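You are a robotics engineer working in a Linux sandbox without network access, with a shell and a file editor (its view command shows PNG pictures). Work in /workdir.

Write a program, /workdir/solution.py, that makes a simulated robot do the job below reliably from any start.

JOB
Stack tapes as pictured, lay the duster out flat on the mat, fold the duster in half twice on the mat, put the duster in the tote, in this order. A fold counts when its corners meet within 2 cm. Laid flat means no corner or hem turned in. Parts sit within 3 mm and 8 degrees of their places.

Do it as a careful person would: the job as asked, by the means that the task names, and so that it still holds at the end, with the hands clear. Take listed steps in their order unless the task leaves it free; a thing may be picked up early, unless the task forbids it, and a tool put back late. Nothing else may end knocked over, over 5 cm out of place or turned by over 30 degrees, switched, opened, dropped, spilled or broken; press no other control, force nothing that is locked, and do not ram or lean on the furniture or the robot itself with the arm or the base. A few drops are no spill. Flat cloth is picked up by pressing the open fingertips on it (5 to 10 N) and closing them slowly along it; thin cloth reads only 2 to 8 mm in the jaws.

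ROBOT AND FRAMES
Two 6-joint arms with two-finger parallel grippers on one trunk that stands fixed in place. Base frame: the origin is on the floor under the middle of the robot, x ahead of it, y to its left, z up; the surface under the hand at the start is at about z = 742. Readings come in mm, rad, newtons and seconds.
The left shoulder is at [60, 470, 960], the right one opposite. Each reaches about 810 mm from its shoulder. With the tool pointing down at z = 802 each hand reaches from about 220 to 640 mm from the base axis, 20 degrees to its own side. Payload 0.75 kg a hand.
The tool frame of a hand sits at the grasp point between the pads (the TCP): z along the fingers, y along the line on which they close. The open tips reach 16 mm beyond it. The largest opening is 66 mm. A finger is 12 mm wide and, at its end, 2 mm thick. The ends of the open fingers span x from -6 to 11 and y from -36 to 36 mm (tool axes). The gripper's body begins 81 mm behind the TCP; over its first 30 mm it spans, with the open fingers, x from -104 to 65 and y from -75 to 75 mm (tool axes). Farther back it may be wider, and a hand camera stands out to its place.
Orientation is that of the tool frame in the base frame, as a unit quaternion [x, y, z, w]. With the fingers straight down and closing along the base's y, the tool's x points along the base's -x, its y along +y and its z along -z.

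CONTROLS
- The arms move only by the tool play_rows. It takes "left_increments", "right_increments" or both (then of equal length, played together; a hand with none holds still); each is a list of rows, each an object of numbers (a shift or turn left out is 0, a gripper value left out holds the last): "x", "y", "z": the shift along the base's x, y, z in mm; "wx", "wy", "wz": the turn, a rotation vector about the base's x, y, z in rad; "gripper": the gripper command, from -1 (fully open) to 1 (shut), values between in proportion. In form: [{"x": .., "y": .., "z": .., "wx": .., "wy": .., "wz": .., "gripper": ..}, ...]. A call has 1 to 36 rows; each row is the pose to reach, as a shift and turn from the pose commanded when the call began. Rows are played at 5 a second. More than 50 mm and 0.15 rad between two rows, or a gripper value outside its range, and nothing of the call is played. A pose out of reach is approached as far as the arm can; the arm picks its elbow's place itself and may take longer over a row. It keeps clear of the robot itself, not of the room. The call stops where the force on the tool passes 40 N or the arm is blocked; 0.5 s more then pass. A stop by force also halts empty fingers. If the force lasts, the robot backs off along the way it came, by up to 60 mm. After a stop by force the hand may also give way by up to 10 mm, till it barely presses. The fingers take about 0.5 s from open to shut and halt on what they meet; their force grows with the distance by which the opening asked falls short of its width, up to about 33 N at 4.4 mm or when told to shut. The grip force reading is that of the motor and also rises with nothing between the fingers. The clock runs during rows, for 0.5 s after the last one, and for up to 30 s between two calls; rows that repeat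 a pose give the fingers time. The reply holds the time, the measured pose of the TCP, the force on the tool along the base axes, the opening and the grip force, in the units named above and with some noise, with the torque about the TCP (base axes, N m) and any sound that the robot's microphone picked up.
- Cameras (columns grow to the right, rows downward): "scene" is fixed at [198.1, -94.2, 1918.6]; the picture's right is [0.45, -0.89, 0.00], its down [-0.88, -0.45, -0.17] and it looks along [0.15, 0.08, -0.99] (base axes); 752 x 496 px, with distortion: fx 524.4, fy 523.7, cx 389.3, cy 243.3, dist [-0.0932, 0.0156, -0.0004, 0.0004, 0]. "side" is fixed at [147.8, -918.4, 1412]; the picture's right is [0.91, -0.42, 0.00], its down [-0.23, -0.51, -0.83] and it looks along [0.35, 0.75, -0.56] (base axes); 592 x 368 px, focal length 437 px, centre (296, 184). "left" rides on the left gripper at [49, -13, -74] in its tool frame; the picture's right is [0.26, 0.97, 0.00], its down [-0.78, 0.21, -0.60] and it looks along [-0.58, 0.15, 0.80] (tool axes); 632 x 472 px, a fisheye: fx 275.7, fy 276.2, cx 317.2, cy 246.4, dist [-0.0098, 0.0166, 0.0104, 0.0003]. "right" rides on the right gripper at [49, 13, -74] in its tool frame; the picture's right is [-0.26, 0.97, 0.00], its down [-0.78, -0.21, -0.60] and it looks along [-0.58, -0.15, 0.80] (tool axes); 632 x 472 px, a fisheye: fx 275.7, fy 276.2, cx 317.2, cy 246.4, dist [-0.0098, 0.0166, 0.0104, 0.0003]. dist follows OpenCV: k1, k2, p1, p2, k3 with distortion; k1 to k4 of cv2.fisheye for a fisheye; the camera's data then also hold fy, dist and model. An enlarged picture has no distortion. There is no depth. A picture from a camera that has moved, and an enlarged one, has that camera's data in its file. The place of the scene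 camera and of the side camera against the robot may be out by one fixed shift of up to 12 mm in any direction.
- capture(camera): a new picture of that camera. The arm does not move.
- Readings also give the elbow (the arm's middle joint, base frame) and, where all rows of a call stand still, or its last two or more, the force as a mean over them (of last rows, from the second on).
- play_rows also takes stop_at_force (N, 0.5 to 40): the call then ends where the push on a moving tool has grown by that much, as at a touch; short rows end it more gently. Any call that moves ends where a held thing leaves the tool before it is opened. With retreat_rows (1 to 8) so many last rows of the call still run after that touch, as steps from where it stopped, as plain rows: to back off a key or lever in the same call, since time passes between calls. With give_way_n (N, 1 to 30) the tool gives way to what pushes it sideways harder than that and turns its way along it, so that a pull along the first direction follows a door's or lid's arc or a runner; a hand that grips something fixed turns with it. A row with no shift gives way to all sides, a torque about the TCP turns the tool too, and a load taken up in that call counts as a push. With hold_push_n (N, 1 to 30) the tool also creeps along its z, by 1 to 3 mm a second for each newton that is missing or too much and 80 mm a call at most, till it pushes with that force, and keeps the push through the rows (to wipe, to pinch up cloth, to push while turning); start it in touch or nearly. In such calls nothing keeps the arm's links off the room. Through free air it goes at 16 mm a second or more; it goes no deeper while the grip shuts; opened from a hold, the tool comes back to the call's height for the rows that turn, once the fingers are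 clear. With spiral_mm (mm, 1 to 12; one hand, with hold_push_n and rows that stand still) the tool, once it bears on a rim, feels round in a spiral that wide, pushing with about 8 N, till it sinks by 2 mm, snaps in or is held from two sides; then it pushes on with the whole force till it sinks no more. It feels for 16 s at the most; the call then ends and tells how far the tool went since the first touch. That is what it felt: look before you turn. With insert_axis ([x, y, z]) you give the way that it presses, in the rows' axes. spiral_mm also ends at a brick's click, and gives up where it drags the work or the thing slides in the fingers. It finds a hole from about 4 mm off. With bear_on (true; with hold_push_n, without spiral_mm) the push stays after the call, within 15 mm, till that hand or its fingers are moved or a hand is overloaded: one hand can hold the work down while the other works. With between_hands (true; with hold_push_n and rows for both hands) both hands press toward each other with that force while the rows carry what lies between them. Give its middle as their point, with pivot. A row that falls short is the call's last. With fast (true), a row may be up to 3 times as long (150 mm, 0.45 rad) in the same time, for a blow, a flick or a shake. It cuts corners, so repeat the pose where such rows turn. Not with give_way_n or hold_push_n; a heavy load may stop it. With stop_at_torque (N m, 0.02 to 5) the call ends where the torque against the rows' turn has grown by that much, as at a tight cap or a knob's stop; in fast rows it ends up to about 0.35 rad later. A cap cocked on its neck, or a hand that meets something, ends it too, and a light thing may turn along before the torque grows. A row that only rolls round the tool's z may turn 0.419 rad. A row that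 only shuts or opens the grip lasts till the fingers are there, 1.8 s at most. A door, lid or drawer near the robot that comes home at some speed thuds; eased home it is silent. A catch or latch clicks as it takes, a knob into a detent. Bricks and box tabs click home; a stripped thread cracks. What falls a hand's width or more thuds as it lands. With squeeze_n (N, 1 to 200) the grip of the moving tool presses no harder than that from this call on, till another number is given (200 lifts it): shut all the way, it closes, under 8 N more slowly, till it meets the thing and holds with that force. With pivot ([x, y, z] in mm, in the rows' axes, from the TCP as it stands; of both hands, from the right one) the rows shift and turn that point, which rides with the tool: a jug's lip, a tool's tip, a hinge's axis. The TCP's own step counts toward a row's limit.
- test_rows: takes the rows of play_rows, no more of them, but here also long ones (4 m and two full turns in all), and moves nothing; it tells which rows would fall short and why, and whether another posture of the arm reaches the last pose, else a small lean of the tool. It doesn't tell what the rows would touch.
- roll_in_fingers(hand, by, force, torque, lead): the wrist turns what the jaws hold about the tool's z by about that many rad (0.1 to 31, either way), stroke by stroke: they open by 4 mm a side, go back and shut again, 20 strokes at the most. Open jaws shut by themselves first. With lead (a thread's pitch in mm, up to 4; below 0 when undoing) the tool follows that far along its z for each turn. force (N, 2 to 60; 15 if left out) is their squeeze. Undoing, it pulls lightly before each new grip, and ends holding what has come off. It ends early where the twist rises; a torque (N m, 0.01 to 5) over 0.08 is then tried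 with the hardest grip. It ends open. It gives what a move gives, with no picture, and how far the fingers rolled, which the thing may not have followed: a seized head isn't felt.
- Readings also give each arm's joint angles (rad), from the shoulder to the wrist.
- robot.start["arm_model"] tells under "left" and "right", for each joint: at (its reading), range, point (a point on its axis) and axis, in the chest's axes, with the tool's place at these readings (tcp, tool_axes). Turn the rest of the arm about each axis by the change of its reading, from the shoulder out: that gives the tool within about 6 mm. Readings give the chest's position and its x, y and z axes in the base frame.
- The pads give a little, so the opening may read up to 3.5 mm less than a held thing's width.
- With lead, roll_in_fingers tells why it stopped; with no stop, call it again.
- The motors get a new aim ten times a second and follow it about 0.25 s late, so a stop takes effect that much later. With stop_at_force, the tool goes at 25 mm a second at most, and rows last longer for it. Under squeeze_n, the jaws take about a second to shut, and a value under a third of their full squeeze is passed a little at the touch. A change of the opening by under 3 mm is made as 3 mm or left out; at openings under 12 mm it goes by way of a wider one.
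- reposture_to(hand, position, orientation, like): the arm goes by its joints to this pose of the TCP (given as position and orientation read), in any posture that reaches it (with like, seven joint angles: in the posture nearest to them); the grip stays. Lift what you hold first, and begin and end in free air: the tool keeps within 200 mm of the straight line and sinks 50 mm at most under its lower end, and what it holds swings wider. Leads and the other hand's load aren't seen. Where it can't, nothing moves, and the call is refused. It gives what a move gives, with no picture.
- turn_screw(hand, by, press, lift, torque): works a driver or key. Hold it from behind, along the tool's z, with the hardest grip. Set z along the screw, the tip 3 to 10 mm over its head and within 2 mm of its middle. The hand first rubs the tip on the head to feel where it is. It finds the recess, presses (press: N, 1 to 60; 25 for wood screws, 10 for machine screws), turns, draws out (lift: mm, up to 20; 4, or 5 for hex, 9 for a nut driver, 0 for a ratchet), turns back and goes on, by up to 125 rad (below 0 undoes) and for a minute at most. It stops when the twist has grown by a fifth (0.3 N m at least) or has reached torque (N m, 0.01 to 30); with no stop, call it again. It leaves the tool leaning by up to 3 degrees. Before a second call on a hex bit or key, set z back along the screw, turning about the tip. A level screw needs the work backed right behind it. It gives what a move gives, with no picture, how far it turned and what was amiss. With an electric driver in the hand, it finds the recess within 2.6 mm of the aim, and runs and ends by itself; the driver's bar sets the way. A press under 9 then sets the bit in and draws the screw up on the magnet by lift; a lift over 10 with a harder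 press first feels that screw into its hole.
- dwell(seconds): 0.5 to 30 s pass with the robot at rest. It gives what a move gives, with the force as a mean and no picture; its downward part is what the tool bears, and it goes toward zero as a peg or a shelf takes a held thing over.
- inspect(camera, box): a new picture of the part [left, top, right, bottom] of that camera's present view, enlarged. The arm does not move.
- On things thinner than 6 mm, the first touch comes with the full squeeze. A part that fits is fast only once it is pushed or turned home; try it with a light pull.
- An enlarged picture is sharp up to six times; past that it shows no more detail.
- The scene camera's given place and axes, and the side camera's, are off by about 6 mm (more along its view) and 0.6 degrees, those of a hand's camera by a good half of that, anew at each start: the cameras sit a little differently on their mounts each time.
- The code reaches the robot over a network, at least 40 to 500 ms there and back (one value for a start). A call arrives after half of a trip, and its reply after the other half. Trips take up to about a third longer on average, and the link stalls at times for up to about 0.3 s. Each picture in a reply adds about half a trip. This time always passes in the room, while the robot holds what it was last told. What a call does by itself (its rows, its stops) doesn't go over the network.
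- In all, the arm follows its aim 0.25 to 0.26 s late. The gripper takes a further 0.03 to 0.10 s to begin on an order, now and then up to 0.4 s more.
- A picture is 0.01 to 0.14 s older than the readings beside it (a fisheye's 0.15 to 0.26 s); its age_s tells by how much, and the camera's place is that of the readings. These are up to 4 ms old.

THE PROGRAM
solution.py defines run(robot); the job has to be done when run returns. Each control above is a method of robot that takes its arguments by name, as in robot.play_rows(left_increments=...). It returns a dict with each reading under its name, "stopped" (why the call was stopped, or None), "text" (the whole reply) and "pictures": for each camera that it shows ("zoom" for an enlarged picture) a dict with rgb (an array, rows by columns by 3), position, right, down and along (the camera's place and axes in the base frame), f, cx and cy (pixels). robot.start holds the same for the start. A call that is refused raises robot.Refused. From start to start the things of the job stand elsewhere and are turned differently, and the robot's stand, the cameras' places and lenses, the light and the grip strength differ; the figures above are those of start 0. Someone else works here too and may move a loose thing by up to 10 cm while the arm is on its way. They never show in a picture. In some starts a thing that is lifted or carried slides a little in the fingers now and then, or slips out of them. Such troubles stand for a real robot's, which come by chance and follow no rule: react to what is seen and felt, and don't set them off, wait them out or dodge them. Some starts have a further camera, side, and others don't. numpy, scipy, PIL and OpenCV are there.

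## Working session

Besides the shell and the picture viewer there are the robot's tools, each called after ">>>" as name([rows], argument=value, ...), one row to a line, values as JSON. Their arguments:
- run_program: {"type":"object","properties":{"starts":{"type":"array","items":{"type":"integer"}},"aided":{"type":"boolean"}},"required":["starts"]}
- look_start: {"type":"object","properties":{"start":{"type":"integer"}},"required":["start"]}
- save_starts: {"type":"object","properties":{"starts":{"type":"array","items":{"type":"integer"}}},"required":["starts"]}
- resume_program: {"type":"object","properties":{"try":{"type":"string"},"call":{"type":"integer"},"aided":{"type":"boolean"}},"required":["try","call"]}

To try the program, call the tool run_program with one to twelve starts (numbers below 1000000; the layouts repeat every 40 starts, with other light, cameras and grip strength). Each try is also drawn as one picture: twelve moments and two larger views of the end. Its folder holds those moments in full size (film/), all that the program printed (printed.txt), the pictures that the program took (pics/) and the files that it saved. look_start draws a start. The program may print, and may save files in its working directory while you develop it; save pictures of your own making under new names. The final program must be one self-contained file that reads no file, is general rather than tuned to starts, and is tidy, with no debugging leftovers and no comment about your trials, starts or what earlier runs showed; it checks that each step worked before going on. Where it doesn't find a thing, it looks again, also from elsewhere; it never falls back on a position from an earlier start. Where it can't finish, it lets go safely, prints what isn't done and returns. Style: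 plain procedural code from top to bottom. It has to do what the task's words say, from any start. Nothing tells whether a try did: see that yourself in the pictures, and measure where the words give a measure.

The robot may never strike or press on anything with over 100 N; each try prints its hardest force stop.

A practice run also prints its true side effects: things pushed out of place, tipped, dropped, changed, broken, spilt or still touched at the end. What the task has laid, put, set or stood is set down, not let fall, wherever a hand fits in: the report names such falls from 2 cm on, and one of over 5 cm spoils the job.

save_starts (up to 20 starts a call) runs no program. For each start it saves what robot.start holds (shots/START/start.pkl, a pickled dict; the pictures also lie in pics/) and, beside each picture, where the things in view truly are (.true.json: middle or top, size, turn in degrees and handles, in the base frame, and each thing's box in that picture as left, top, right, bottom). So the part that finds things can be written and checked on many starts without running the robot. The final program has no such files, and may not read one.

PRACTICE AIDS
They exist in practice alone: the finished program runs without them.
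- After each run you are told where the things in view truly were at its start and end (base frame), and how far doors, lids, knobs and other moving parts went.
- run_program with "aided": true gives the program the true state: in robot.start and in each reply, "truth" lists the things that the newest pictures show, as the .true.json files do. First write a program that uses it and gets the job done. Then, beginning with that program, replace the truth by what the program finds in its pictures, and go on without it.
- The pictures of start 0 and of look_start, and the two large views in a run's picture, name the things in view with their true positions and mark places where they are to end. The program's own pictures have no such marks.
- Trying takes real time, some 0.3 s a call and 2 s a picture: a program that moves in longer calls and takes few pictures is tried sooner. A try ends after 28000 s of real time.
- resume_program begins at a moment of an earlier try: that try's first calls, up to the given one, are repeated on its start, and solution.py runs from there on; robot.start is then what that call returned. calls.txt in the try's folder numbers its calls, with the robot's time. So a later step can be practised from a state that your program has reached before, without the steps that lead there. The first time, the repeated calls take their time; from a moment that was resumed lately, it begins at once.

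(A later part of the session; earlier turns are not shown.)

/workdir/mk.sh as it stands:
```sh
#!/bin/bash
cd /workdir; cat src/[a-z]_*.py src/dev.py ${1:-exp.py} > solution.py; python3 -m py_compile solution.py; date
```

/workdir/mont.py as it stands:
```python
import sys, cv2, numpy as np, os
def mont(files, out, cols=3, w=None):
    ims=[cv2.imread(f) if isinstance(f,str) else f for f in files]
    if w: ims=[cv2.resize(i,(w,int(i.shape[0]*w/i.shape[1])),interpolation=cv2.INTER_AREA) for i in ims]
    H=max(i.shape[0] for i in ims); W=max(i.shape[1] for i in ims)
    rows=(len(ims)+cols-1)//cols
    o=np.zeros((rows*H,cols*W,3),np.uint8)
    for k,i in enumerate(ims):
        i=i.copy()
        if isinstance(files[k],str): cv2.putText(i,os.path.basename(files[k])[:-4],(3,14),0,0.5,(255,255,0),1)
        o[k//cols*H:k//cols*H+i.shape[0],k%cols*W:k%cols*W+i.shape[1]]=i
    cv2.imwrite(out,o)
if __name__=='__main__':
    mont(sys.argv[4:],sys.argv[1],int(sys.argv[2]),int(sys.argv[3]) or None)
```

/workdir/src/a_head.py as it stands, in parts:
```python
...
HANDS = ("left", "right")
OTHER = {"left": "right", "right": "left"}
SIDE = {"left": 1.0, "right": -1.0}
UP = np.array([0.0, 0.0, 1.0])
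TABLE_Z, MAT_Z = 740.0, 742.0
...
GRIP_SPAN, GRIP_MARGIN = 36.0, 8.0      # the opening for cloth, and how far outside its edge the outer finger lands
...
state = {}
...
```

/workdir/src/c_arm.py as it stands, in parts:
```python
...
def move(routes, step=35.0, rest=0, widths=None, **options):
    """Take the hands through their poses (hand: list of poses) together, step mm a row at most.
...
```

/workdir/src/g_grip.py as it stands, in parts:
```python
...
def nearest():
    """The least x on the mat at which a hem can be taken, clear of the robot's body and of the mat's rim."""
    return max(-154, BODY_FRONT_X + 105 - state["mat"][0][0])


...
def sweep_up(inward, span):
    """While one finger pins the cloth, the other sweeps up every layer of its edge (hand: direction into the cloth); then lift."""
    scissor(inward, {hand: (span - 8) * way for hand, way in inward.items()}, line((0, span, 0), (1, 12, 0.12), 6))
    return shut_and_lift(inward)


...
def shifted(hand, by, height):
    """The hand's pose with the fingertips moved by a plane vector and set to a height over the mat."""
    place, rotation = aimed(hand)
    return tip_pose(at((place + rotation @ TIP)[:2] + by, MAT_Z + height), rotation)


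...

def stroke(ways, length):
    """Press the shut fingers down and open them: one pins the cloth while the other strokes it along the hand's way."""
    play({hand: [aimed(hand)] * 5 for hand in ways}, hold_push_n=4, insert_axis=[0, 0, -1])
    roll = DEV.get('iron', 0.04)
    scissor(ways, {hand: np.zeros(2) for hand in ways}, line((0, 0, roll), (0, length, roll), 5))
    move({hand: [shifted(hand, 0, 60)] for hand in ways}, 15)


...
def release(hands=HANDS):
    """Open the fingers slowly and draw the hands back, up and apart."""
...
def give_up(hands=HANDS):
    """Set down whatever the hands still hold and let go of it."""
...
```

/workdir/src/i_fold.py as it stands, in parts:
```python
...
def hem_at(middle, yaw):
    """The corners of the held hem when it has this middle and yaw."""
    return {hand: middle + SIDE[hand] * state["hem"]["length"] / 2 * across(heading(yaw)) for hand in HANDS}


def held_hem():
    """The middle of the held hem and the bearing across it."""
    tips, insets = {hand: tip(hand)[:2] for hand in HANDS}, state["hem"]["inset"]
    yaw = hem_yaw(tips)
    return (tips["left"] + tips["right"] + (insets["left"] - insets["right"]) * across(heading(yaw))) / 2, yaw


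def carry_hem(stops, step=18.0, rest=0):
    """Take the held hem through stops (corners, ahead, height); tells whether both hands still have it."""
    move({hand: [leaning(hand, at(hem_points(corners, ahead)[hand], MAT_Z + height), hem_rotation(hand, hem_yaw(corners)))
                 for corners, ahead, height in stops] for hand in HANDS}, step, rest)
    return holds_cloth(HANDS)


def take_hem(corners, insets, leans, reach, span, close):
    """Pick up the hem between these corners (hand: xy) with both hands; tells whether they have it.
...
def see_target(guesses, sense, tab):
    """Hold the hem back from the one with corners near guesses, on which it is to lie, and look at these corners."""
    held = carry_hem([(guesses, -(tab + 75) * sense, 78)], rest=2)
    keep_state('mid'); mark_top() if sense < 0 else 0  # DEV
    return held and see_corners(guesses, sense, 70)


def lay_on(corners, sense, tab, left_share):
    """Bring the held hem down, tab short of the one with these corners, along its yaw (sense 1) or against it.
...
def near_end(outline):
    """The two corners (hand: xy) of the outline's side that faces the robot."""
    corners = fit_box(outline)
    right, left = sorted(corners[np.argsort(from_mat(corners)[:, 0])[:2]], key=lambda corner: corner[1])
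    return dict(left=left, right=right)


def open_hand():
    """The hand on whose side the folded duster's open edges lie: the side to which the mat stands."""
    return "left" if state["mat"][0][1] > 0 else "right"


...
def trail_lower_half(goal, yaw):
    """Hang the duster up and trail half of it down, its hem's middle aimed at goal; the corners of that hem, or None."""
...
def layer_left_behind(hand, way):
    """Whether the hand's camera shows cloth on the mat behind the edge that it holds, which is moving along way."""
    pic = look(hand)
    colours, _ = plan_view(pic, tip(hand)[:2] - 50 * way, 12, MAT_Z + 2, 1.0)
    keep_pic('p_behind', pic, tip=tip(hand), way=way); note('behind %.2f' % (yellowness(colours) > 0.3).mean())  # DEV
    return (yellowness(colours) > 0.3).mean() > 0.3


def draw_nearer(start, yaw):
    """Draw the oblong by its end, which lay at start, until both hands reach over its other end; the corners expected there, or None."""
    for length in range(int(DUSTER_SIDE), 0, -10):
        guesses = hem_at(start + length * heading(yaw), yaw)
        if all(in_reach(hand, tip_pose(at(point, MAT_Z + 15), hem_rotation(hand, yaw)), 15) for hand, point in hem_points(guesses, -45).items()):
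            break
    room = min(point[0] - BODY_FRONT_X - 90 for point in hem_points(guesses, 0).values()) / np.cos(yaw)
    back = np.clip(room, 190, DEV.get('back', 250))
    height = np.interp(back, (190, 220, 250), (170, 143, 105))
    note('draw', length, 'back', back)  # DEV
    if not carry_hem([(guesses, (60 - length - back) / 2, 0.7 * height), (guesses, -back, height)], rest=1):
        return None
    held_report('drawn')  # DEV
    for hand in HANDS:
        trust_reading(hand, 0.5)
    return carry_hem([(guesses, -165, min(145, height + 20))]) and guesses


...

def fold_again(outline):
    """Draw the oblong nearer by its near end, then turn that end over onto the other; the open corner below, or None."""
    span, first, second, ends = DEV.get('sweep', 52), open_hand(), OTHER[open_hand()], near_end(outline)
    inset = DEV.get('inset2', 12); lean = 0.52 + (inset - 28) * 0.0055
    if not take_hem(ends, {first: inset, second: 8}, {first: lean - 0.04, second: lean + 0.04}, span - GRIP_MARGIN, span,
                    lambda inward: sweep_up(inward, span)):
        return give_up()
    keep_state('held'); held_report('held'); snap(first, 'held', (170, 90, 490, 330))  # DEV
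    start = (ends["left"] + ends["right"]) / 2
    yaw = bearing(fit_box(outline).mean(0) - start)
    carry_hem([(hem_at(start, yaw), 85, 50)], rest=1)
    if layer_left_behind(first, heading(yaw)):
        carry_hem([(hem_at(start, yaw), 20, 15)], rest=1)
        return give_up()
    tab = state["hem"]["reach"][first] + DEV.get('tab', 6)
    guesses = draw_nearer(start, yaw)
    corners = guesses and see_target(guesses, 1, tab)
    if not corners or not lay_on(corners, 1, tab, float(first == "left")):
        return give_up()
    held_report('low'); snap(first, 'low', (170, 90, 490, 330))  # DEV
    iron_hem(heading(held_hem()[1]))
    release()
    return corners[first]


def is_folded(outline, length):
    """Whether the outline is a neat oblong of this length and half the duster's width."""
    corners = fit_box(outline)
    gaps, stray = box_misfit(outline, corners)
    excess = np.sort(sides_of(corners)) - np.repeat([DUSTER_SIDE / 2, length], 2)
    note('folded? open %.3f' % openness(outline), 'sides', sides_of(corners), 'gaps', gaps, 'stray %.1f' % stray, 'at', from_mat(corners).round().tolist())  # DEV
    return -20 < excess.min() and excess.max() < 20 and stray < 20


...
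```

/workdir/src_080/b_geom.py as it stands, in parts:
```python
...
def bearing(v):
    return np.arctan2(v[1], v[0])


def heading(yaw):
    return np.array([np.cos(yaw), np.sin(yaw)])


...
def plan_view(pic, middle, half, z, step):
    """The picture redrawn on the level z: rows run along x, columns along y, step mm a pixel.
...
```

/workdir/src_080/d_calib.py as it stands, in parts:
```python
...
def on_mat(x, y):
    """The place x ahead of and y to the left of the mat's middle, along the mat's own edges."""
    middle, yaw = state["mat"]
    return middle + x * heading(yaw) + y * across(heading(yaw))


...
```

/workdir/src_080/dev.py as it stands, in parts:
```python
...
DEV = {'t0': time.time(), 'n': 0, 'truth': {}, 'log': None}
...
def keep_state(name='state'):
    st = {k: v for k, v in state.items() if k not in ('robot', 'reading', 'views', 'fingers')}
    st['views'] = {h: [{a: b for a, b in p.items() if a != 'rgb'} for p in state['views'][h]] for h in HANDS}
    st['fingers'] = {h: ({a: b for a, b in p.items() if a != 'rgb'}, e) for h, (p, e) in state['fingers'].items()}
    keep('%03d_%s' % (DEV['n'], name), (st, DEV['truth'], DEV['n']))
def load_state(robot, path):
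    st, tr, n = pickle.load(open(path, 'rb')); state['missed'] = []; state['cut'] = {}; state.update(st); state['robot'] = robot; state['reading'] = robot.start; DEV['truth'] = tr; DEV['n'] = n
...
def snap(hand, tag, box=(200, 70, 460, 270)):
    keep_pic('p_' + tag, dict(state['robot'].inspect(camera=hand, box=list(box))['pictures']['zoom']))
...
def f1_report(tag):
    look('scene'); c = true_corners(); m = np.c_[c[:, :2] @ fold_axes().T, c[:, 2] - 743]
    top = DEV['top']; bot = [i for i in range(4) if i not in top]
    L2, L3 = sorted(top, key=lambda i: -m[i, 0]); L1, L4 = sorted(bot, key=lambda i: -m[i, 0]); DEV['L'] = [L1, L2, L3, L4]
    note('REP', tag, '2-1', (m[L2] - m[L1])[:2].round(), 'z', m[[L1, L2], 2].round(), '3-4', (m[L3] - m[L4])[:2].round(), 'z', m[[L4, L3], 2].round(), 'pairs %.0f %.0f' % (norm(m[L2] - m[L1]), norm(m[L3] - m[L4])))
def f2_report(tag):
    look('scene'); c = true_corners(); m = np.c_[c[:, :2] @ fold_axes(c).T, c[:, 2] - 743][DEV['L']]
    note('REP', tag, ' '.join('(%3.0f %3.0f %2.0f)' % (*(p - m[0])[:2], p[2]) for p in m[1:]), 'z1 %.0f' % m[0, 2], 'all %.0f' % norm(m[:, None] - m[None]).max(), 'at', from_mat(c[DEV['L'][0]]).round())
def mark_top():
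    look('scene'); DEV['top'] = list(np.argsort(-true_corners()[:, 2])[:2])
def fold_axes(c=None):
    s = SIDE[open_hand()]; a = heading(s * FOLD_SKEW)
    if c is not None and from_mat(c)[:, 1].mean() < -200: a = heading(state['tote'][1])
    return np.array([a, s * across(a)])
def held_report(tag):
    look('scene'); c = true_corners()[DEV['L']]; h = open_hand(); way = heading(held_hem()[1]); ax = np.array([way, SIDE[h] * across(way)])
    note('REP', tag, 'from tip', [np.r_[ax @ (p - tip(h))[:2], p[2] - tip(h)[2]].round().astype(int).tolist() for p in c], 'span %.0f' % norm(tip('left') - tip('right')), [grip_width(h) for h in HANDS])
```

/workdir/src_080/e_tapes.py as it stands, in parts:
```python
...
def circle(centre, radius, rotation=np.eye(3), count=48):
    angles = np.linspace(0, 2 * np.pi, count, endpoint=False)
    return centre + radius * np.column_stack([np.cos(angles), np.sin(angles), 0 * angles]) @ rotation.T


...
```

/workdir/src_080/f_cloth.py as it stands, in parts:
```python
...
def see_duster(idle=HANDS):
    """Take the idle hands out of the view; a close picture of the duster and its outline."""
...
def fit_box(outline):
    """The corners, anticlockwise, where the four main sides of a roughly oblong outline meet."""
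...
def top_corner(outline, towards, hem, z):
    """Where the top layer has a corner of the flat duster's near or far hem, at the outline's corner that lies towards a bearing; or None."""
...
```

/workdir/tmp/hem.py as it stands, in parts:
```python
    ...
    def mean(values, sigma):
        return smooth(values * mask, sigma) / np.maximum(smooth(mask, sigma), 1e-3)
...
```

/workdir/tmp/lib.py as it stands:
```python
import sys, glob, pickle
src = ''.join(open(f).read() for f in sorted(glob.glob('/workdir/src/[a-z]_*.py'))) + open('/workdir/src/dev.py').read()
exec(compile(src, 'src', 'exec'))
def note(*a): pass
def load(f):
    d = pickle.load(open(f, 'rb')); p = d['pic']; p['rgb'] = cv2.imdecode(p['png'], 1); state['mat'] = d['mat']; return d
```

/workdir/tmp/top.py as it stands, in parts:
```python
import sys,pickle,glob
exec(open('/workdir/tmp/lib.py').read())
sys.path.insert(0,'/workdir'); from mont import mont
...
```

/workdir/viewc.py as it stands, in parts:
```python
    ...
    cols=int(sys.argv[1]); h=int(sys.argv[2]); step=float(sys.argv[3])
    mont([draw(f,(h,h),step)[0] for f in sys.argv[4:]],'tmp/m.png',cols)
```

```bash
cd /workdir; cat > seq.sh <<'EOF'
#!/bin/bash
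# seq.sh RUN : one line a start
for d in runs/$1_*; do echo -n "${d#runs/???_start}: "; grep -E "cloth open|ACTION|tail|taut|GIVE|stopped|FLAT|REP (F1|F2|END)|F. ok|PAT|RELAND" $d/notes.txt | grep -v "the held" | sed -E -e 's/^\[([0-9]*)[^]]*\] /\1|/; s/([0-9]*)\|cloth open 0?([0-9.]*).*/\2@\1/; s/^[0-9]*\|//; s/ACTION //; s/taut ([0-9]*) away (.).*/S\1\2/; s/tail /t/; s/GIVE UP.*/GU/; s/stopped: stopped in row [0-9]* \((.)[a-z ]*\): (the held|.{12}).*/<\1 \2>/; s/REP F1.*pairs ([0-9]*) ([0-9]*)/F1:\1,\2/; s/REP (F2|END).*all ([0-9]*).*/\1:\2/; s/(FLAT) \[\[.*spread /\1:/; s/(F.) ok (.).*/\1\2/; s/PAT (.).*depth [0-9.]* ([0-9]*).*/\1\2/' | tr '\n' ' '; echo; done
EOF
./seq.sh 081
```

```text
40: .25@163 open .36@180 t327 S346T .39@209 hem S233F .73@242 hem S250T .98@268 s7 .98@282 FLAT:445 .51@327 F1T F1:2,15 .24@383 F2T F2:61 .21@417 END:54 .21@449 END:100 .23@482 END:114 GU 
41: .26@168 open .45@186 t388 S272T .89@214 respread .98@249 s7 .98@263 FLAT:445 .50@309 F1T F1:7,12 .25@364 F2T F2:30 .21@398 END:47 .21@431 END:49 .20@464 END:72 GU .14@487 open .16@505 t178 .17@510 open .41@527 t402 S389T .58@556 hem S190F .69@586 hem S188F .88@612 hem S206F .86@638 hem S157F .82@665 open .47@681 t362 S343T .57@707 hem S203F .92@735 hem GU .92@742 hem S216F .84@769 open .46@786 t411 S348T .67@813 hem S217F .91@838 hem S234F .96@864 s14 .96@878 s12 .96@892 s9 .97@906 p11 .96@922 p10 .97@939 s6 .97@953 s8 .98@967 hem S258F .99@996 s12 .99@1010 FLAT:440 .49@1057 F1T F1:8,12 .23@1114 F2F F2:25 
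42: .22@168 open .43@186 t376 .43@191 t381 S357T .54@218 hem S239F .95@244 respread GU .91@301 hem S242T .95@326 p27 .95@338 s25 .95@352 p20 .97@369 s19 .97@383 p19 .98@400 p17 .98@412 hem S245F .96@439 p25 .96@456 s29 .96@470 p23 .95@485 p28 .95@502 p28 .95@519 hem S215T .95@544 p27 .96@560 p27 .96@576 s28 .96@590 s29 .96@604 p28 .97@621 p18 .97@636 hem S222T .96@665 open .41@681 t422 GU .13@702 t139 .20@707 open .32@725 t363 S388T     o = lay_flat(); note_weave(o); tc('FLAT') 
43: .24@166 open .45@184 t399 S358T .55@212 hem S249F .97@240 s12 .97@254 p17 .99@271 p9 .98@288 hem S231T .99@316 s8 1.00@330 p7 1.00@347 FLAT:443 .48@411 F1T F1:10,13 .22@468 F2T F2:18 .21@503 END:59 .24@536 END:66 .25@570 END:56 GU .16@591 open .18@608 t212 .22@613 open .53@629 t373 S339T .66@657 hem S224F .96@685 s11 .96@699 s12 .97@713 p9 .97@728 s8 .96@742 hem S233F .98@769 s10 .98@783 p7 .98@797 s7 .97@811 s9 .97@825 hem S210F .92@851 hem S243F .97@877 s15 .97@891 s10 .98@905 FLAT:438 .50@952 F1T F1:21,15 .25@1009 F2T F2:26 .23@1042 END:28 .24@1076 END:32 .24@1108 END:37 
44: .26@165 open .30@181 t369 S312T .67@210 hem S249F .96@237 respread .95@273 p9 .97@290 p10 .98@306 FLAT:442 .50@351 F1T F1:4,7 .25@408 F2T F2:20 .19@442 END:71 .20@476 END:97 .20@509 END:102 GU .17@530 open .37@548 t369 .32@552 t398 S349T .60@579 hem S231F .95@604 p17 .95@620 p8 .92@635 respread .87@687 hem <r the force on> <r the force on> S219T GU .69@714 hem GU .69@735 open GU .64@752 open GU .35@769 open <l the force on> <l the force on> .17@785 t157 .22@790 open GU .31@809 open <l the force on> <l the force on> .19@824 t215 .30@829 open <l the force on> <l the force on> .18@846 t229 .29@851 open <l the force on> <l the force on> .19@866 t220 .25@871 open <l the force on> <l the force on> .17@886 t210 .21@891 open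 <l the force on> <l the force on> .15@906 t203 .22@911 open <l the force on> <l the force on> .16@928 t214 .22@933 open GU .22@952 open <l the force on> <l the force on> .15@969 t209 .22@974 open <l the force on> <l the force on> .18@992 t221 .23@997 open GU .23@1017 open <l the force on> <l the force on> .16@1033 t213 .23@1038 open GU .21@1057 open <l the force on> <l the force on> .14@1074 t211 .21@1079 open <l the force on> <l the force on> .15@1099 t211 .24@1104 open GU     o = lay_flat(); note_weave(o); tc('FLAT') 
45: .25@180 open .39@197 t363 S322T .52@221 hem S227F GU .27@247 hem S219T .65@279 hem S224F .96@304 p13 .97@319 hem S234F .98@347 p10 .96@364 respread .91@400 hem S239T .97@429 p9 .97@446 s11 .97@460 FLAT:439 .50@509 F1T F1:10,12 .24@565 F2T F2:20 .20@600 END:48 .21@633 END:68 .21@666 END:74 
46: .26@176 open .34@193 t352 S356T .57@219 hem S228F .96@244 s19 .95@258 s20 .94@272 s17 .95@286 p17 .94@303 s7 .94@317 s6 .93@331 s8 .93@345 respread .93@381 hem S244F .98@407 s22 .98@421 p13 .98@436 hem S235F .97@463 s11 .96@477 s9 .98@491 p17 .99@506 p10 .98@523 FLAT:441 .50@574 F1T F1:16,10 .25@631 F2T F2:25 .22@665 END:29 .20@698 END:34 .20@731 END:47 
47: .26@166 open .45@181 t399 S338T .69@206 hem GU .33@229 open .35@244 t330 S312T .48@274 open .40@289 t404 S344T .60@315 hem S222F .96@344 s9 .97@358 p11 .97@375 FLAT:441 .50@420 F1T F1:13,30 .26@476 F2T F2:41 .21@510 END:48 .20@543 END:64 .21@577 END:81 GU 
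48: .25@171 open .43@187 t399 S382T .47@218 hem GU .47@238 hem S228F .98@265 p21 .99@282 p9 .99@299 s8 .99@313 FLAT:443 .50@358 F1T F1:3,20 .26@414 F2T F2:33 .26@448 END:39 .25@480 END:39 .24@513 END:37 GU .18@533 open .34@552 t278 .35@557 open GU .35@577 open .40@594 t289 S279T .63@626 hem S216F .93@653 hem S176F .89@677 hem S189F .88@701 hem S184F .84@727 open .48@749 t400 S355T .54@776 hem S251F .98@801 p13 .99@818 s11 .99@832 p11 1.00@849 FLAT:446 .50@898 F1T F1:4,15 .25@955 F2T F2:36 .24@989 END:48 .23@1022 END:36 .23@1055 END:44 
49: .25@169 open .41@187 t346 S293T .69@213 hem S250F .96@238 FLAT:436 .49@282 F1T F1:2,11 GU .47@317 open .25@332 t313 S292T .32@362 hem S205F .78@395 hem S174F .88@419 open .46@435 t401 S399T .50@461 hem S232F .85@491 hem S230F .94@516 p19 .96@528 p18 .96@545 s18 .97@559 p11 .97@576 s12 .97@590 s22 .97@604 hem S194F .85@631 open .53@646 t410 S318T .76@676 hem S251F .92@703 respread .91@739 hem <l the arm was > GU .91@746 hem GU .91@753 hem <l the arm was > GU .91@760 hem S185F .90@786 open .38@802 t379 S358T .45@829 open .38@847 t412 .36@852 t412 S415T .27@878 open .33@895 t392 S341T .54@920 hem S206F .85@948 hem S165F .73@971 open .45@987 t380 S359T     o = lay_flat(); note_weave(o); tc('FLAT') 
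52: .28@166 open .33@181 t335 S357T .46@216 hem S258F .58@248 hem S226T .86@277 hem S214F .96@303 p8 .94@320 p6 .96@337 p17 .97@354 p7 .95@371 hem S248F .96@400 p13 .94@417 p6 .94@432 p13 .96@447 p9 .98@461 respread .93@511 hem S248F .99@537 p5 .99@554 FLAT:445 .50@599 F1T F1:4,14 .26@655 F2T F2:26 .24@690 END:27 .23@723 END:27 .22@756 END:28 
57: <l the force on> <l the force on> .24@187 open .37@204 t360 S387T .52@234 hem S236F .89@265 hem S233F .95@291 p27 .96@308 s16 .97@322 p8 .98@335 s12 .97@349 s13 .97@363 p7 .97@376 open .36@394 t390 S362T .51@419 open .39@438 t422 .41@443 t412 S376T .54@472 open .38@488 t274 .39@493 open .49@511 t396 S382T .54@538 hem S205F .76@569 hem S176F <r the force on> <r the arm was > <r the force on> .21@592 open .33@609 t351 .35@614 t327 .33@619 t345 .35@624 open .43@641 t371 S348T .50@666 open .39@684 t332 .29@689 t300 .42@693 t338 S335T .51@718 open .42@736 t345 .43@741 t336 S351T .33@769 open .31@786 t348 .08@791 t147 .22@796 open .36@814 t331 S329T .47@842 open .39@860 t311 .39@865 t319 .26@869 t316 .30@874 open .35@893 t304 .08@898 t162 .21@903 open .30@918 t289 .33@923 t287 .33@927 t286 .38@932 open .47@949 t407 S381T .54@981 hem S241F     o = lay_flat(); note_weave(o); tc('FLAT') 
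```

```bash
cd /workdir; for d in runs/081_*; do echo $d; grep -E "VARI|REP (F1|F2|END|seen)" $d/notes.txt | sed -e 's/^\[\([0-9]*\)[^]]*\]/\1/; s/array(//g; s/REP //' | cut -c1-120; done
```

```text
runs/081_start40
329 seen {'left': [ -4., -13.]), 'right': [-5., -0.])}
330 F1 2-1 [-1. -1.] z [3. 5.] 3-4 [ -7. -14.] z [3. 2.] pairs 2 15
330 VARI 10 60
384 seen None
385 F2 ( -7  -5  5) (-45 -41  2) (-21 -29 31) z1 4 all 61 at [-21. -17.]
419 END (-13   1  9) (-34 -42  4) (-11 -34  9) z1 7 all 54 at [ 107. -411.]
451 END ( -3   2  6) (-69 -71 20) (-66 -66 26) z1 5 all 100 at [ 121. -415.]
484 END ( 14  -0  3) (-68 -79 15) (-68 -73 14) z1 4 all 114 at [ 106. -423.]
runs/081_start41
311 seen {'left': [ -4., -17.]), 'right': [  4., -14.])}
312 F1 2-1 [ 4. -5.] z [0. 3.] 3-4 [ -3. -10.] z [9. 3.] pairs 7 12
312 VARI 10 44
365 seen [-6.  2.]
366 F2 (  2  -4  3) ( -1 -28  8) ( -7   1  2) z1 0 all 30 at [-45. -30.]
400 END ( 20  -4  2) ( 28 -26 21) (  9  13  2) z1 2 all 47 at [  99. -376.]
433 END ( 23  14  6) ( 38  -6 18) (  4  25  2) z1 2 all 49 at [  64. -408.]
466 END ( 23  50  2) ( 45  43 17) (  3  71  2) z1 10 all 72 at [  57. -341.]
1059 seen {'left': [ -1., -14.]), 'right': [ 3., -3.])}
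1060 F1 2-1 [-1. -5.] z [0. 6.] 3-4 [-3. -6.] z [12.  2.] pairs 8 12
1060 VARI 16 60
1115 seen [23. -2.]
1116 F2 (  1  -3  2) ( 14  -7  4) ( 23   2  9) z1 0 all 25 at [-69. -32.]
runs/081_start42
runs/081_start43
413 seen {'left': [7., 3.]), 'right': None}
414 F1 2-1 [ 8. -4.] z [4. 9.] 3-4 [  4. -10.] z [0. 7.] pairs 10 13
414 VARI 16 44
469 seen None
470 F2 ( -1  -1  7) (  5 -16  0) (  9  -8 14) z1 1 all 18 at [-40.  63.]
505 END ( 13 -14  3) ( 41  15  8) ( 13  45  6) z1 5 all 59 at [  84. -284.]
538 END ( 16 -22  2) ( 65  -8 14) ( 37  29  9) z1 4 all 66 at [  75. -282.]
572 END (  7 -19  5) ( 53 -15 15) ( 27  25  9) z1 4 all 56 at [  86. -287.]
954 seen {'left': [  8., -10.]), 'right': [-11.,  -7.])}
955 F1 2-1 [  8. -18.] z [0. 8.] 3-4 [  5. -13.] z [0. 4.] pairs 21 15
955 VARI 16 60
1010 seen [-32.   5.]
1011 F2 (  3  -6  2) ( 10 -15 13) (-12  -2 13) z1 0 all 26 at [-57.  71.]
1044 END ( -3  13  2) (  0   5 15) (-17  21  9) z1 3 all 28 at [ 110. -273.]
1078 END (  0  11  2) (  0   9 17) (-16  28  6) z1 6 all 32 at [ 100. -275.]
1110 END ( -2  12  2) ( -4  10 18) (-21  31  5) z1 5 all 37 at [ 103. -276.]
runs/081_start44
353 seen {'left': [-1., -5.]), 'right': [ 5., -6.])}
354 F1 2-1 [ 3. -1.] z [0. 3.] 3-4 [-2. -7.] z [2. 2.] pairs 4 7
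354 VARI 16 44
409 seen [-0.  6.]
410 F2 ( -1   3  2) ( 12  -8 13) ( -3   7 13) z1 0 all 20 at [-41. -74.]
444 END ( 26  14  9) ( 16  59 12) (  3  71  7) z1 2 all 71 at [  79. -360.]
478 END ( 12  43  2) ( 13  85 17) (  1  97  8) z1 2 all 97 at [  67. -338.]
511 END (  7  42  8) (  5  89 14) (-10 101 11) z1 2 all 102 at [  63. -344.]
runs/081_start45
511 seen {'left': [-1., -9.]), 'right': [-1., -5.])}
512 F1 2-1 [ 6. -7.] z [11.  6.] 3-4 [ -4. -11.] z [0. 5.] pairs 10 12
512 VARI 10 44
566 seen [-18.   7.]
567 F2 (  2  -6  7) (  0 -17 15) ( -9   0 13) z1 9 all 20 at [-59. -44.]
602 END ( 27   1  2) ( 37  28 15) ( 29  37  8) z1 3 all 48 at [  68. -376.]
635 END ( 38  30  2) ( 47  49 14) ( 31  59  7) z1 5 all 68 at [  48. -362.]
668 END ( 41  36  5) ( 54  48 18) ( 39  60 12) z1 4 all 74 at [  45. -351.]
runs/081_start46
576 seen {'left': [ 4., -3.]), 'right': [  4., -10.])}
577 F1 2-1 [-2. -8.] z [ 4. 18.] 3-4 [ 1. -9.] z [0. 5.] pairs 16 10
577 VARI 10 44
632 seen [-36.   9.]
633 F2 ( -2  -9 13) ( -8 -12 10) (-21   7  7) z1 4 all 25 at [-20.  33.]
667 END ( 10  -3 12) ( 14   7  6) ( -4  21  5) z1 3 all 29 at [ 114. -282.]
700 END ( 12   6  4) ( 12  19  2) ( -4  34  5) z1 2 all 34 at [  82. -290.]
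733 END (  7  13  5) (  3  26  2) ( -8  46  5) z1 3 all 47 at [  90. -303.]
runs/081_start47
422 seen {'left': [ -3., -22.]), 'right': [  1., -14.])}
423 F1 2-1 [  2. -11.] z [2. 9.] 3-4 [ 11. -28.] z [0. 2.] pairs 13 30
423 VARI 16 44
477 seen None
478 F2 ( 13 -13  3) ( 21 -33 12) ( 20 -11  6) z1 0 all 41 at [-28. -60.]
512 END ( 29   2  4) ( 37 -12 10) ( 45  18  2) z1 2 all 48 at [  79. -375.]
545 END ( 34  35  6) ( 30  25 11) ( 28  57  2) z1 2 all 64 at [  58. -362.]
579 END ( 45  51  8) ( 37  47 15) ( 29  76  2) z1 2 all 81 at [  52. -345.]
runs/081_start48
360 seen {'left': None, 'right': [-1., -4.])}
361 F1 2-1 [ 2. -3.] z [3. 3.] 3-4 [ -6. -17.] z [ 0. 10.] pairs 3 20
361 VARI 16 60
415 seen [15.  1.]
416 F2 ( -9   3  2) ( 10 -24  0) (  6   0 20) z1 2 all 33 at [-33. -15.]
450 END ( -2   0  5) ( 18 -18  2) (  2  12 21) z1 3 all 39 at [  95. -404.]
482 END (  1  -6  3) ( 21 -18  2) (  6  14 18) z1 2 all 39 at [  96. -399.]
515 END ( -8   0  4) ( 12 -13  2) ( -1  19 16) z1 2 all 37 at [  95. -392.]
900 seen {'left': None, 'right': [-6., -0.])}
901 F1 2-1 [ 3. -2.] z [6. 8.] 3-4 [ 3. -7.] z [ 3. 16.] pairs 4 15
901 VARI 16 60
956 seen [-17.   6.]
957 F2 (  4  -0 10) ( 16 -11  0) ( -9   5 19) z1 7 all 36 at [-47. -26.]
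991 END ( 18   3  4) ( 37   4  2) (  8  25 34) z1 2 all 48 at [  92. -381.]
1024 END ( 15  -0 10) ( 29  -0  6) (  5  24 17) z1 2 all 36 at [  85. -377.]
1057 END ( 28  13  2) ( 39  21  2) (  8  41  8) z1 2 all 44 at [  62. -373.]
runs/081_start49
284 seen {'left': [-0., -3.]), 'right': None}
285 F1 2-1 [-0. -2.] z [2. 3.] 3-4 [10.  4.] z [0. 1.] pairs 2 11
285 VARI 16 44
runs/081_start52
601 seen {'left': [-5., -4.]), 'right': [-0., -4.])}
602 F1 2-1 [-1. -4.] z [4. 4.] 3-4 [-1. -4.] z [ 0. 13.] pairs 4 14
602 VARI 16 60
656 seen [ 9. -1.]
657 F2 ( -4   3  3) ( 19  -8  8) (  9  -5  9) z1 2 all 26 at [-74. -28.]
692 END (  3  -4  3) ( 25  -8 10) (  6  -4 17) z1 3 all 27 at [  96. -411.]
725 END ( -7  -1  5) ( 16 -14 11) ( -5   1 15) z1 5 all 27 at [  93. -391.]
758 END (-11   2  5) ( 12 -12 13) (-11   4 13) z1 5 all 28 at [  82. -393.]
runs/081_start57
```

```bash
cd /workdir; cat viewc.py | head -40; cat > v2.py <<'EOF'
import sys,glob,cv2,numpy as np
from viewc import load
from mont import mont
exec(open('tmp/lib.py').read())
# v2.py COLS SIZE HALF files : plan views centred on the cloth
size=int(sys.argv[2]); half=int(sys.argv[3]); ims=[]
for f in sys.argv[4:]:
    d=load(f); o=d['outline']; mid=(o.min(0)+o.max(0))/2; st=2*half/size
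    c,org=plan_view(d['pic'],mid,half,746,st)
    im=np.ascontiguousarray(np.clip(c[::-1,::-1,::-1]*235/np.percentile(c,99.5),0,255).astype(np.uint8))
    if 'corners' in d:
        for p,col in zip(d['corners'][np.argsort(d['corners'][:,2])],((255,0,0),(0,160,0),(255,0,255),(0,0,255))):
            r,cc=(p[:2]-org)/st; cv2.circle(im,(int(im.shape[1]-1-cc),int(im.shape[0]-1-r)),2,col,-1)
    cv2.putText(im,f.split('/')[-2][9:]+' '+f.split('/')[-1][:-10],(3,14),0,.5,(255,255,0),1)
    ims.append(im[:size,:size])
mont(ims,'tmp/m.png',int(sys.argv[1]))
EOF
f() { s=$1; shift; for n in "$@"; do echo runs/081_start$s/${n}_cloth.pkl; done; }
python3 v2.py 6 260 135 $(f 41 364 398; f 43 468 503; f 44 408 442; f 45 565 600; f 46 631 665; f 47 476 510; f 48 414 448 955 989; f 52 655 690; f 40 383 417; f 43 1009 1042; f 41 1114)
```

```text
import sys,glob,pickle,cv2,numpy as np
import solution as s
from mont import mont
def load(f):
    d=pickle.load(open(f,'rb')); d['pic']['rgb']=cv2.imdecode(d['pic']['png'],1); return d
def draw(f,half=(230,300),step=1.3,mid=None):
    d=load(f); o=d.get('outline'); m=(o.min(0)+o.max(0))/2 if mid is None else mid
    im,org=s.plan_view(d['pic'],m,half,744,step); im=np.maximum(im,0); im=np.ascontiguousarray(np.clip(im*230/np.percentile(im,99),0,255).astype(np.uint8)[::-1,::-1,::-1])
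    P=lambda p:(int(im.shape[1]-1-(p[1]-org[1])/step),int(im.shape[0]-1-(p[0]-org[0])/step))
    for k,c in enumerate(d.get('corners',[])): cv2.circle(im,P(c),3,(0,0,255),-1)
    for c in d.get('marks',[]): cv2.circle(im,P(c),6,(255,0,0),1)
    cv2.putText(im,f.split('/')[-2][4:]+' '+f.split('/')[-1][:3]+' '+str(d['truth'].get('duster',{}).get('lies_open',''))+' '+str(d.get('tag') or ''),(3,14),0,.45,(255,255,0),1)
    return im,P,d
if __name__=='__main__':
    cols=int(sys.argv[1]); h=int(sys.argv[2]); step=float(sys.argv[3])
    mont([draw(f,(h,h),step)[0] for f in sys.argv[4:]],'tmp/m.png',cols)
```

View /workdir/tmp/m.png

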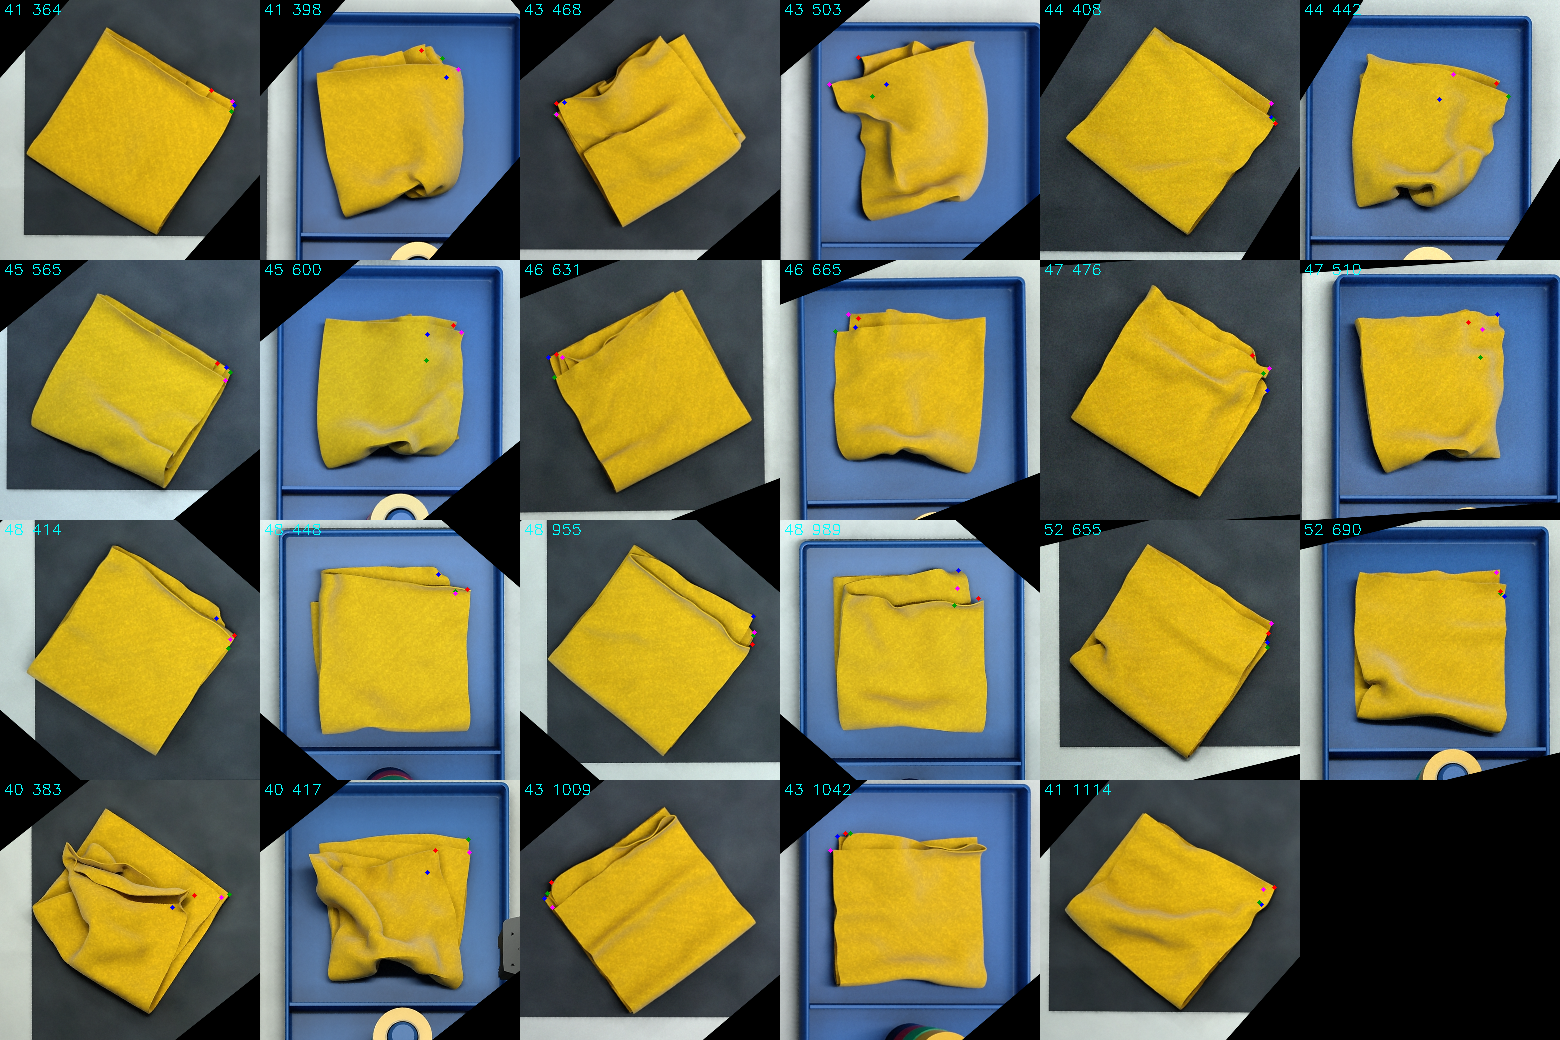

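```bash
cd /workdir; f() { s=$1; shift; for n in "$@"; do echo runs/081_start$s/${n}_cloth.pkl; done; }
python3 v2.py 6 260 200 $(f 41 214 249; f 42 244 301; f 44 237 273 635 687; f 45 364 400; f 46 345 381; f 49 703 739; f 52 461 511; f 42 326 412 439 544 636 665; f 57 291 376); grep -A22 "ACTION respread" runs/081_start42/notes.txt | cut -c1-200 | head -50
```

```text
[244 404s 434r] ACTION respread
[246 409s 436r] corner left (array([ 2.4, -1. ]), array([-151.2,  164.1]), 1.9)
[247 409s 437r] corner right (array([-5. , -0.9]), array([-159.7, -151.4]), 13.5)
[250 412s 440r] near [ 2.5 -1.8  4. ] left tip [337.3  54.3 746. ] lag [ 2.3 -1.7  3. ] [-0.4 -0.6 -0.1] F [1.2, 0.2, 3.3] w 37.7 gf 0.0
[250 412s 440r] near [-0.7 -0.8  3.6] right tip [ 327.7 -220.2  745.6] lag [-1.2 -1.   2.5] [-0.   0.  -0.1] F [-4.5, -5.5, 14.5] w 38.1 gf 0.9
[253 417s 447r] bed {'left': ([3.4, -3.3, -0.0], 746.44, 746.41), 'right': ([3.3, -3.1, 0.8], 746.38, 746.88)}
[256 419s 452r] corner left (array([-11.1,  -0.2]), array([-162.2,  164.2]), 3.5)
[256 419s 452r] hold {'reach': {'left': 50.9, 'right': 49.0}, 'inset': {'left': 22.5, 'right': 20.3}} 273
[257 419s 456r] stopped: stopped in row 5 (left hand): the held thing left the tool; the commanded pose is now the measured one
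[259 424s 459r] pinched left tip [334.8  51.2 745.3] lag [ 0.2 -0.3  0.1] [-0.  0. -0.] F [-4.2, 6.6, 10.1] w 11.1 gf 1.9
[259 424s 459r] pinched right tip [ 328.7 -216.5  745.6] lag [-0.5 -0.1 -0.2] [-0.  0.  0.] F [-5.9, -5.7, 16.1] w 10.7 gf 2.0
[261 431s 469r] lifted left tip [331.4  56.  770.9] lag [0. 0. 0.] [ 0.  0. -0.] F [0.7, -1.4, -4.8] w 1.9 gf 7.1
[261 431s 469r] lifted right tip [ 325.3 -219.2  776.1] lag [ 0. -0.  0.] [ 0.  0. -0.] F [-1.2, 0.7, -6.0] w 0.0 gf 21.7
[264 435s 475r] corner right (array([ 2.6, 10.2]), array([-156.8, -141.3]), 18.4)
[267 438s 479r] near [2.3 2.4 4.4] right tip [ 333.4 -206.3  746.4] lag [1.7 2.1 3.3] [ 0.3 -0.4 -0.2] F [-2.9, -4.3, 8.9] w 38.5 gf 1.7
[270 443s 486r] bed {'right': ([3.3, -2.9, 0.9], 746.38, 746.83)}
[273 445s 490r] corner right (array([ 4. , -0.1]), array([-152.8, -141.4]), 12.3)
[273 445s 490r] hold {'reach': {'left': 50.9, 'right': 48.0}, 'inset': {'left': 22.5, 'right': 23.7}} 273
[274 447s 493r] pinched right tip [ 332.8 -202.7  746. ] lag [-2.5  2.2 -0.2] [ 0.2  0.2 -0.2] F [-4.62, -3.34, 9.38] w 10.7 gf 1.5
[276 454s 504r] lifted right tip [ 332.3 -208.5  778.7] lag [-0.  0.  0.] [ 0.  0. -0.] F [0.3, -0.2, -5.0] w 0.0 gf 22.2
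[279 457s 508r] corner right (array([4., 1.]), array([-148.8, -140.4]), 21.9)
[282 461s 513r] near [ 0.7 -0.6  3.9] right tip [ 339.3 -204.3  745.9] lag [ 0.3 -0.8  2.8] [ 0.3  0.3 -0.1] F [-3.3, -2.3, 11.3] w 38.5 gf 2.0
[285 466s 519r] bed {'right': ([3.0, -3.2, 1.0], 746.26, 747.02)}
```

View /workdir/tmp/m.png

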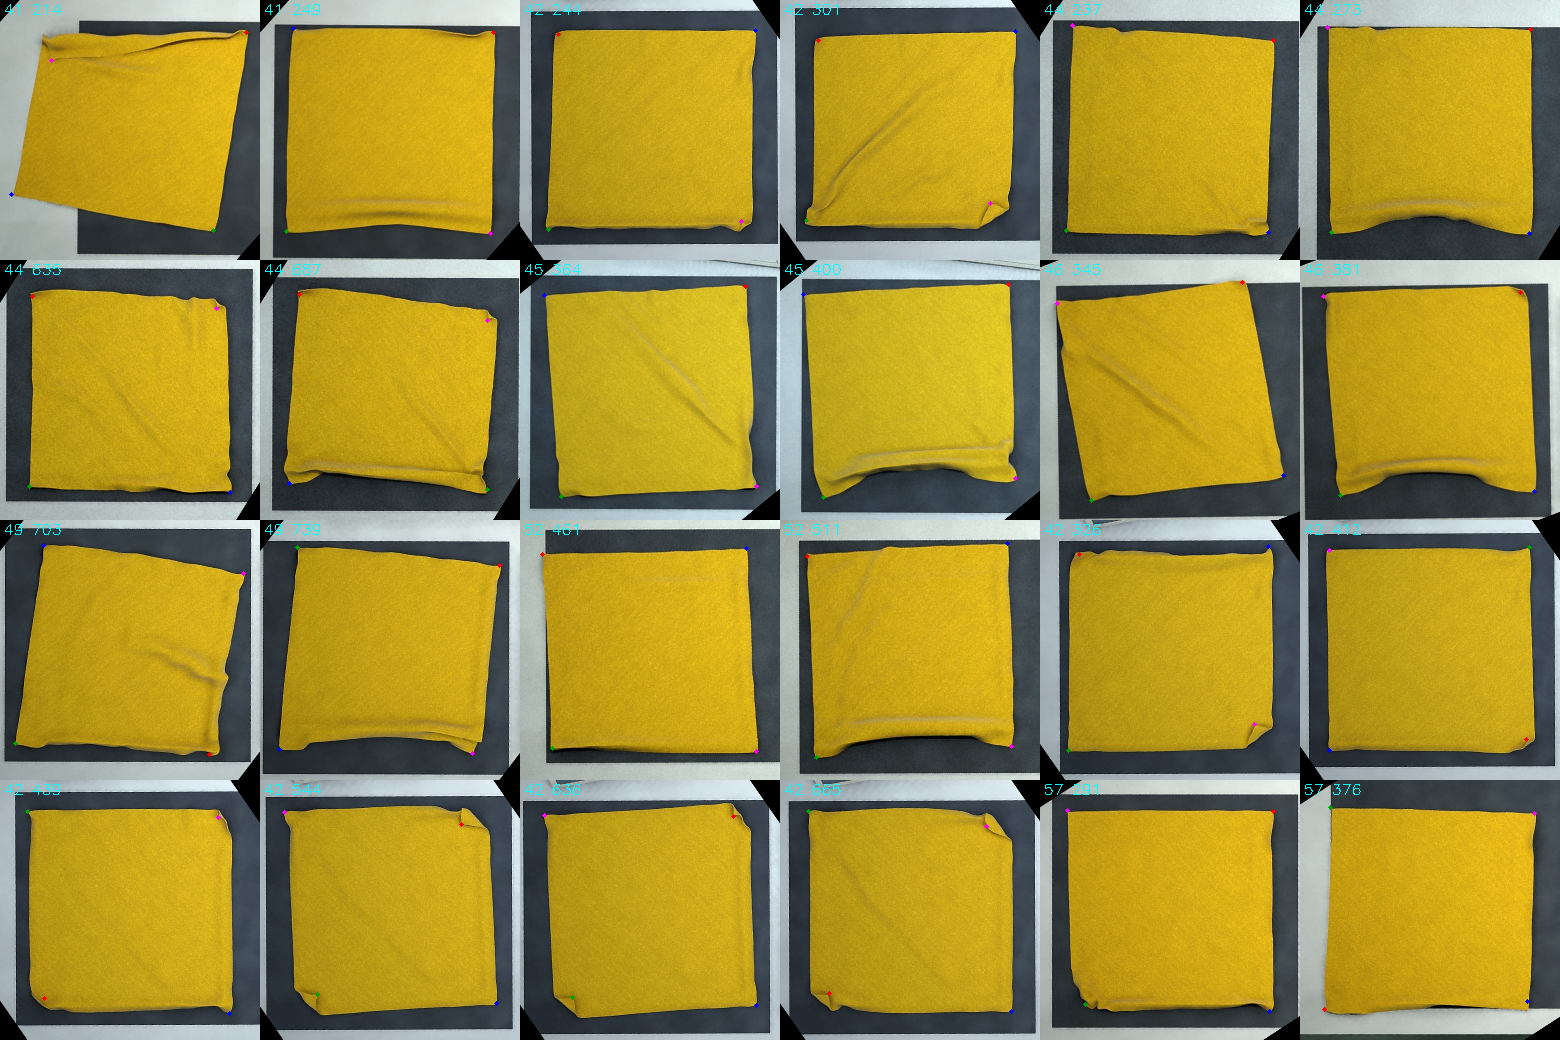

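```bash
cd /workdir; python3 - <<'EOF'
def sub(path, old, new):
    s = open(path).read(); assert s.count(old) == 1, (path, old[:60], s.count(old)); open(path, 'w').write(s.replace(old, new))
s = open('src/i_fold.py').read()
a, b = s.index('def draw_nearer'), s.index('def is_folded')
s = s[:a] + '''def fold_again(outline):
    """Sweep up the oblong's near end, hang it up and lay it down doubled over; the corners of the lower half, or None."""
    span, first, second, ends = DEV.get('sweep', 52), open_hand(), OTHER[open_hand()], near_end(outline)
    inset = DEV.get('inset2', 16); lean = 0.52 + (inset - 28) * 0.0055
    if not take_hem(ends, {first: inset, second: DEV.get('inset3', 10)}, {first: lean - 0.04, second: lean + 0.04}, span - GRIP_MARGIN, span,
                    lambda inward: sweep_up(inward, span)):
        return give_up()
    keep_state('held'); held_report('held'); snap(first, 'held', (170, 90, 490, 330))  # DEV
    start = (ends["left"] + ends["right"]) / 2
    yaw = bearing(fit_box(outline).mean(0) - start)
    carry_hem([(hem_at(start, yaw), 85, 50)], rest=1)
    if layer_left_behind(first, heading(yaw)):
        carry_hem([(hem_at(start, yaw), 20, 15)], rest=1)
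        return give_up()
    DEV['L'] = [DEV['L'][i] for i in (1, 0, 3, 2)]; DEV['axes'] = np.array([(-1, 0), (0, SIDE[first])])  # DEV
    goal = on_mat(nearest() + 55, np.clip(-state["mat"][0][1], -90, 90))
    corners = trail_lower_half(goal, state["mat"][1])
    f2_report('lower'); snap(first, 'lower', (0, 0, 632, 472))  # DEV
    if not corners or not lay_on(corners, -1, np.mean(list(state["hem"]["reach"].values())) + DEV.get('tab', 0), float(first == "left")):
        return give_up()
    keep_state('low'); held_report('low'); snap(first, 'low', (170, 90, 490, 330))  # DEV
    way = heading(held_hem()[1])
    stroke({hand: -way for hand in HANDS}, 64, DEV.get('roll1', 0.15))
    f2_report('opened'); snap(first, 'a')  # DEV
    if DEV.get('second', 1):
        move({hand: [shifted(hand, 38 * way, height) for height in (60, 25, 14)] for hand in HANDS}, 12, 1, {hand: 0 for hand in HANDS})
        stroke({hand: -way for hand in HANDS}, 64, DEV.get('roll2', 0.04))
        snap(first, 'b')  # DEV
    release()
    return corners


''' + s[b:]
open('src/i_fold.py', 'w').write(s)
sub('src/g_grip.py', "def stroke(ways, length):", "def stroke(ways, length, roll=0.04):")
sub('src/g_grip.py', "    roll = DEV.get('iron', 0.04)\n", "")
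sub('src/i_fold.py', "keep_state('mid'); mark_top() if sense < 0 else 0", "keep_state('mid'); mark_top() if state['hem']['length'] > 250 else 0")
sub('src/dev.py', "def fold_axes(c=None):\n", "def fold_axes(c=None):\n    if c is not None and 'axes' in DEV: return DEV['axes']\n")
sub('src/dev.py', "DEV['L'] = [L1, L2, L3, L4]", "DEV['L'] = [L1, L2, L3, L4]; DEV.pop('axes', 0)")
EOF
cat > exp.py <<'EOF'
@guarded
def run(robot):
    load_state(robot, '/workdir/runs/079_start3/319_state.pkl'); DEV['top'] = [0, 1]
    o = see_duster()[1]; f1_report('F1')
    below = fold_again(o)
    o = see_duster()[1]; f2_report('F2'); top_corner(o, np.pi - SIDE[open_hand()] * np.pi / 4, 'near', MAT_Z + 9)
EOF
./mk.sh; python3 chk.py
```

```text
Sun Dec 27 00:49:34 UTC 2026
```

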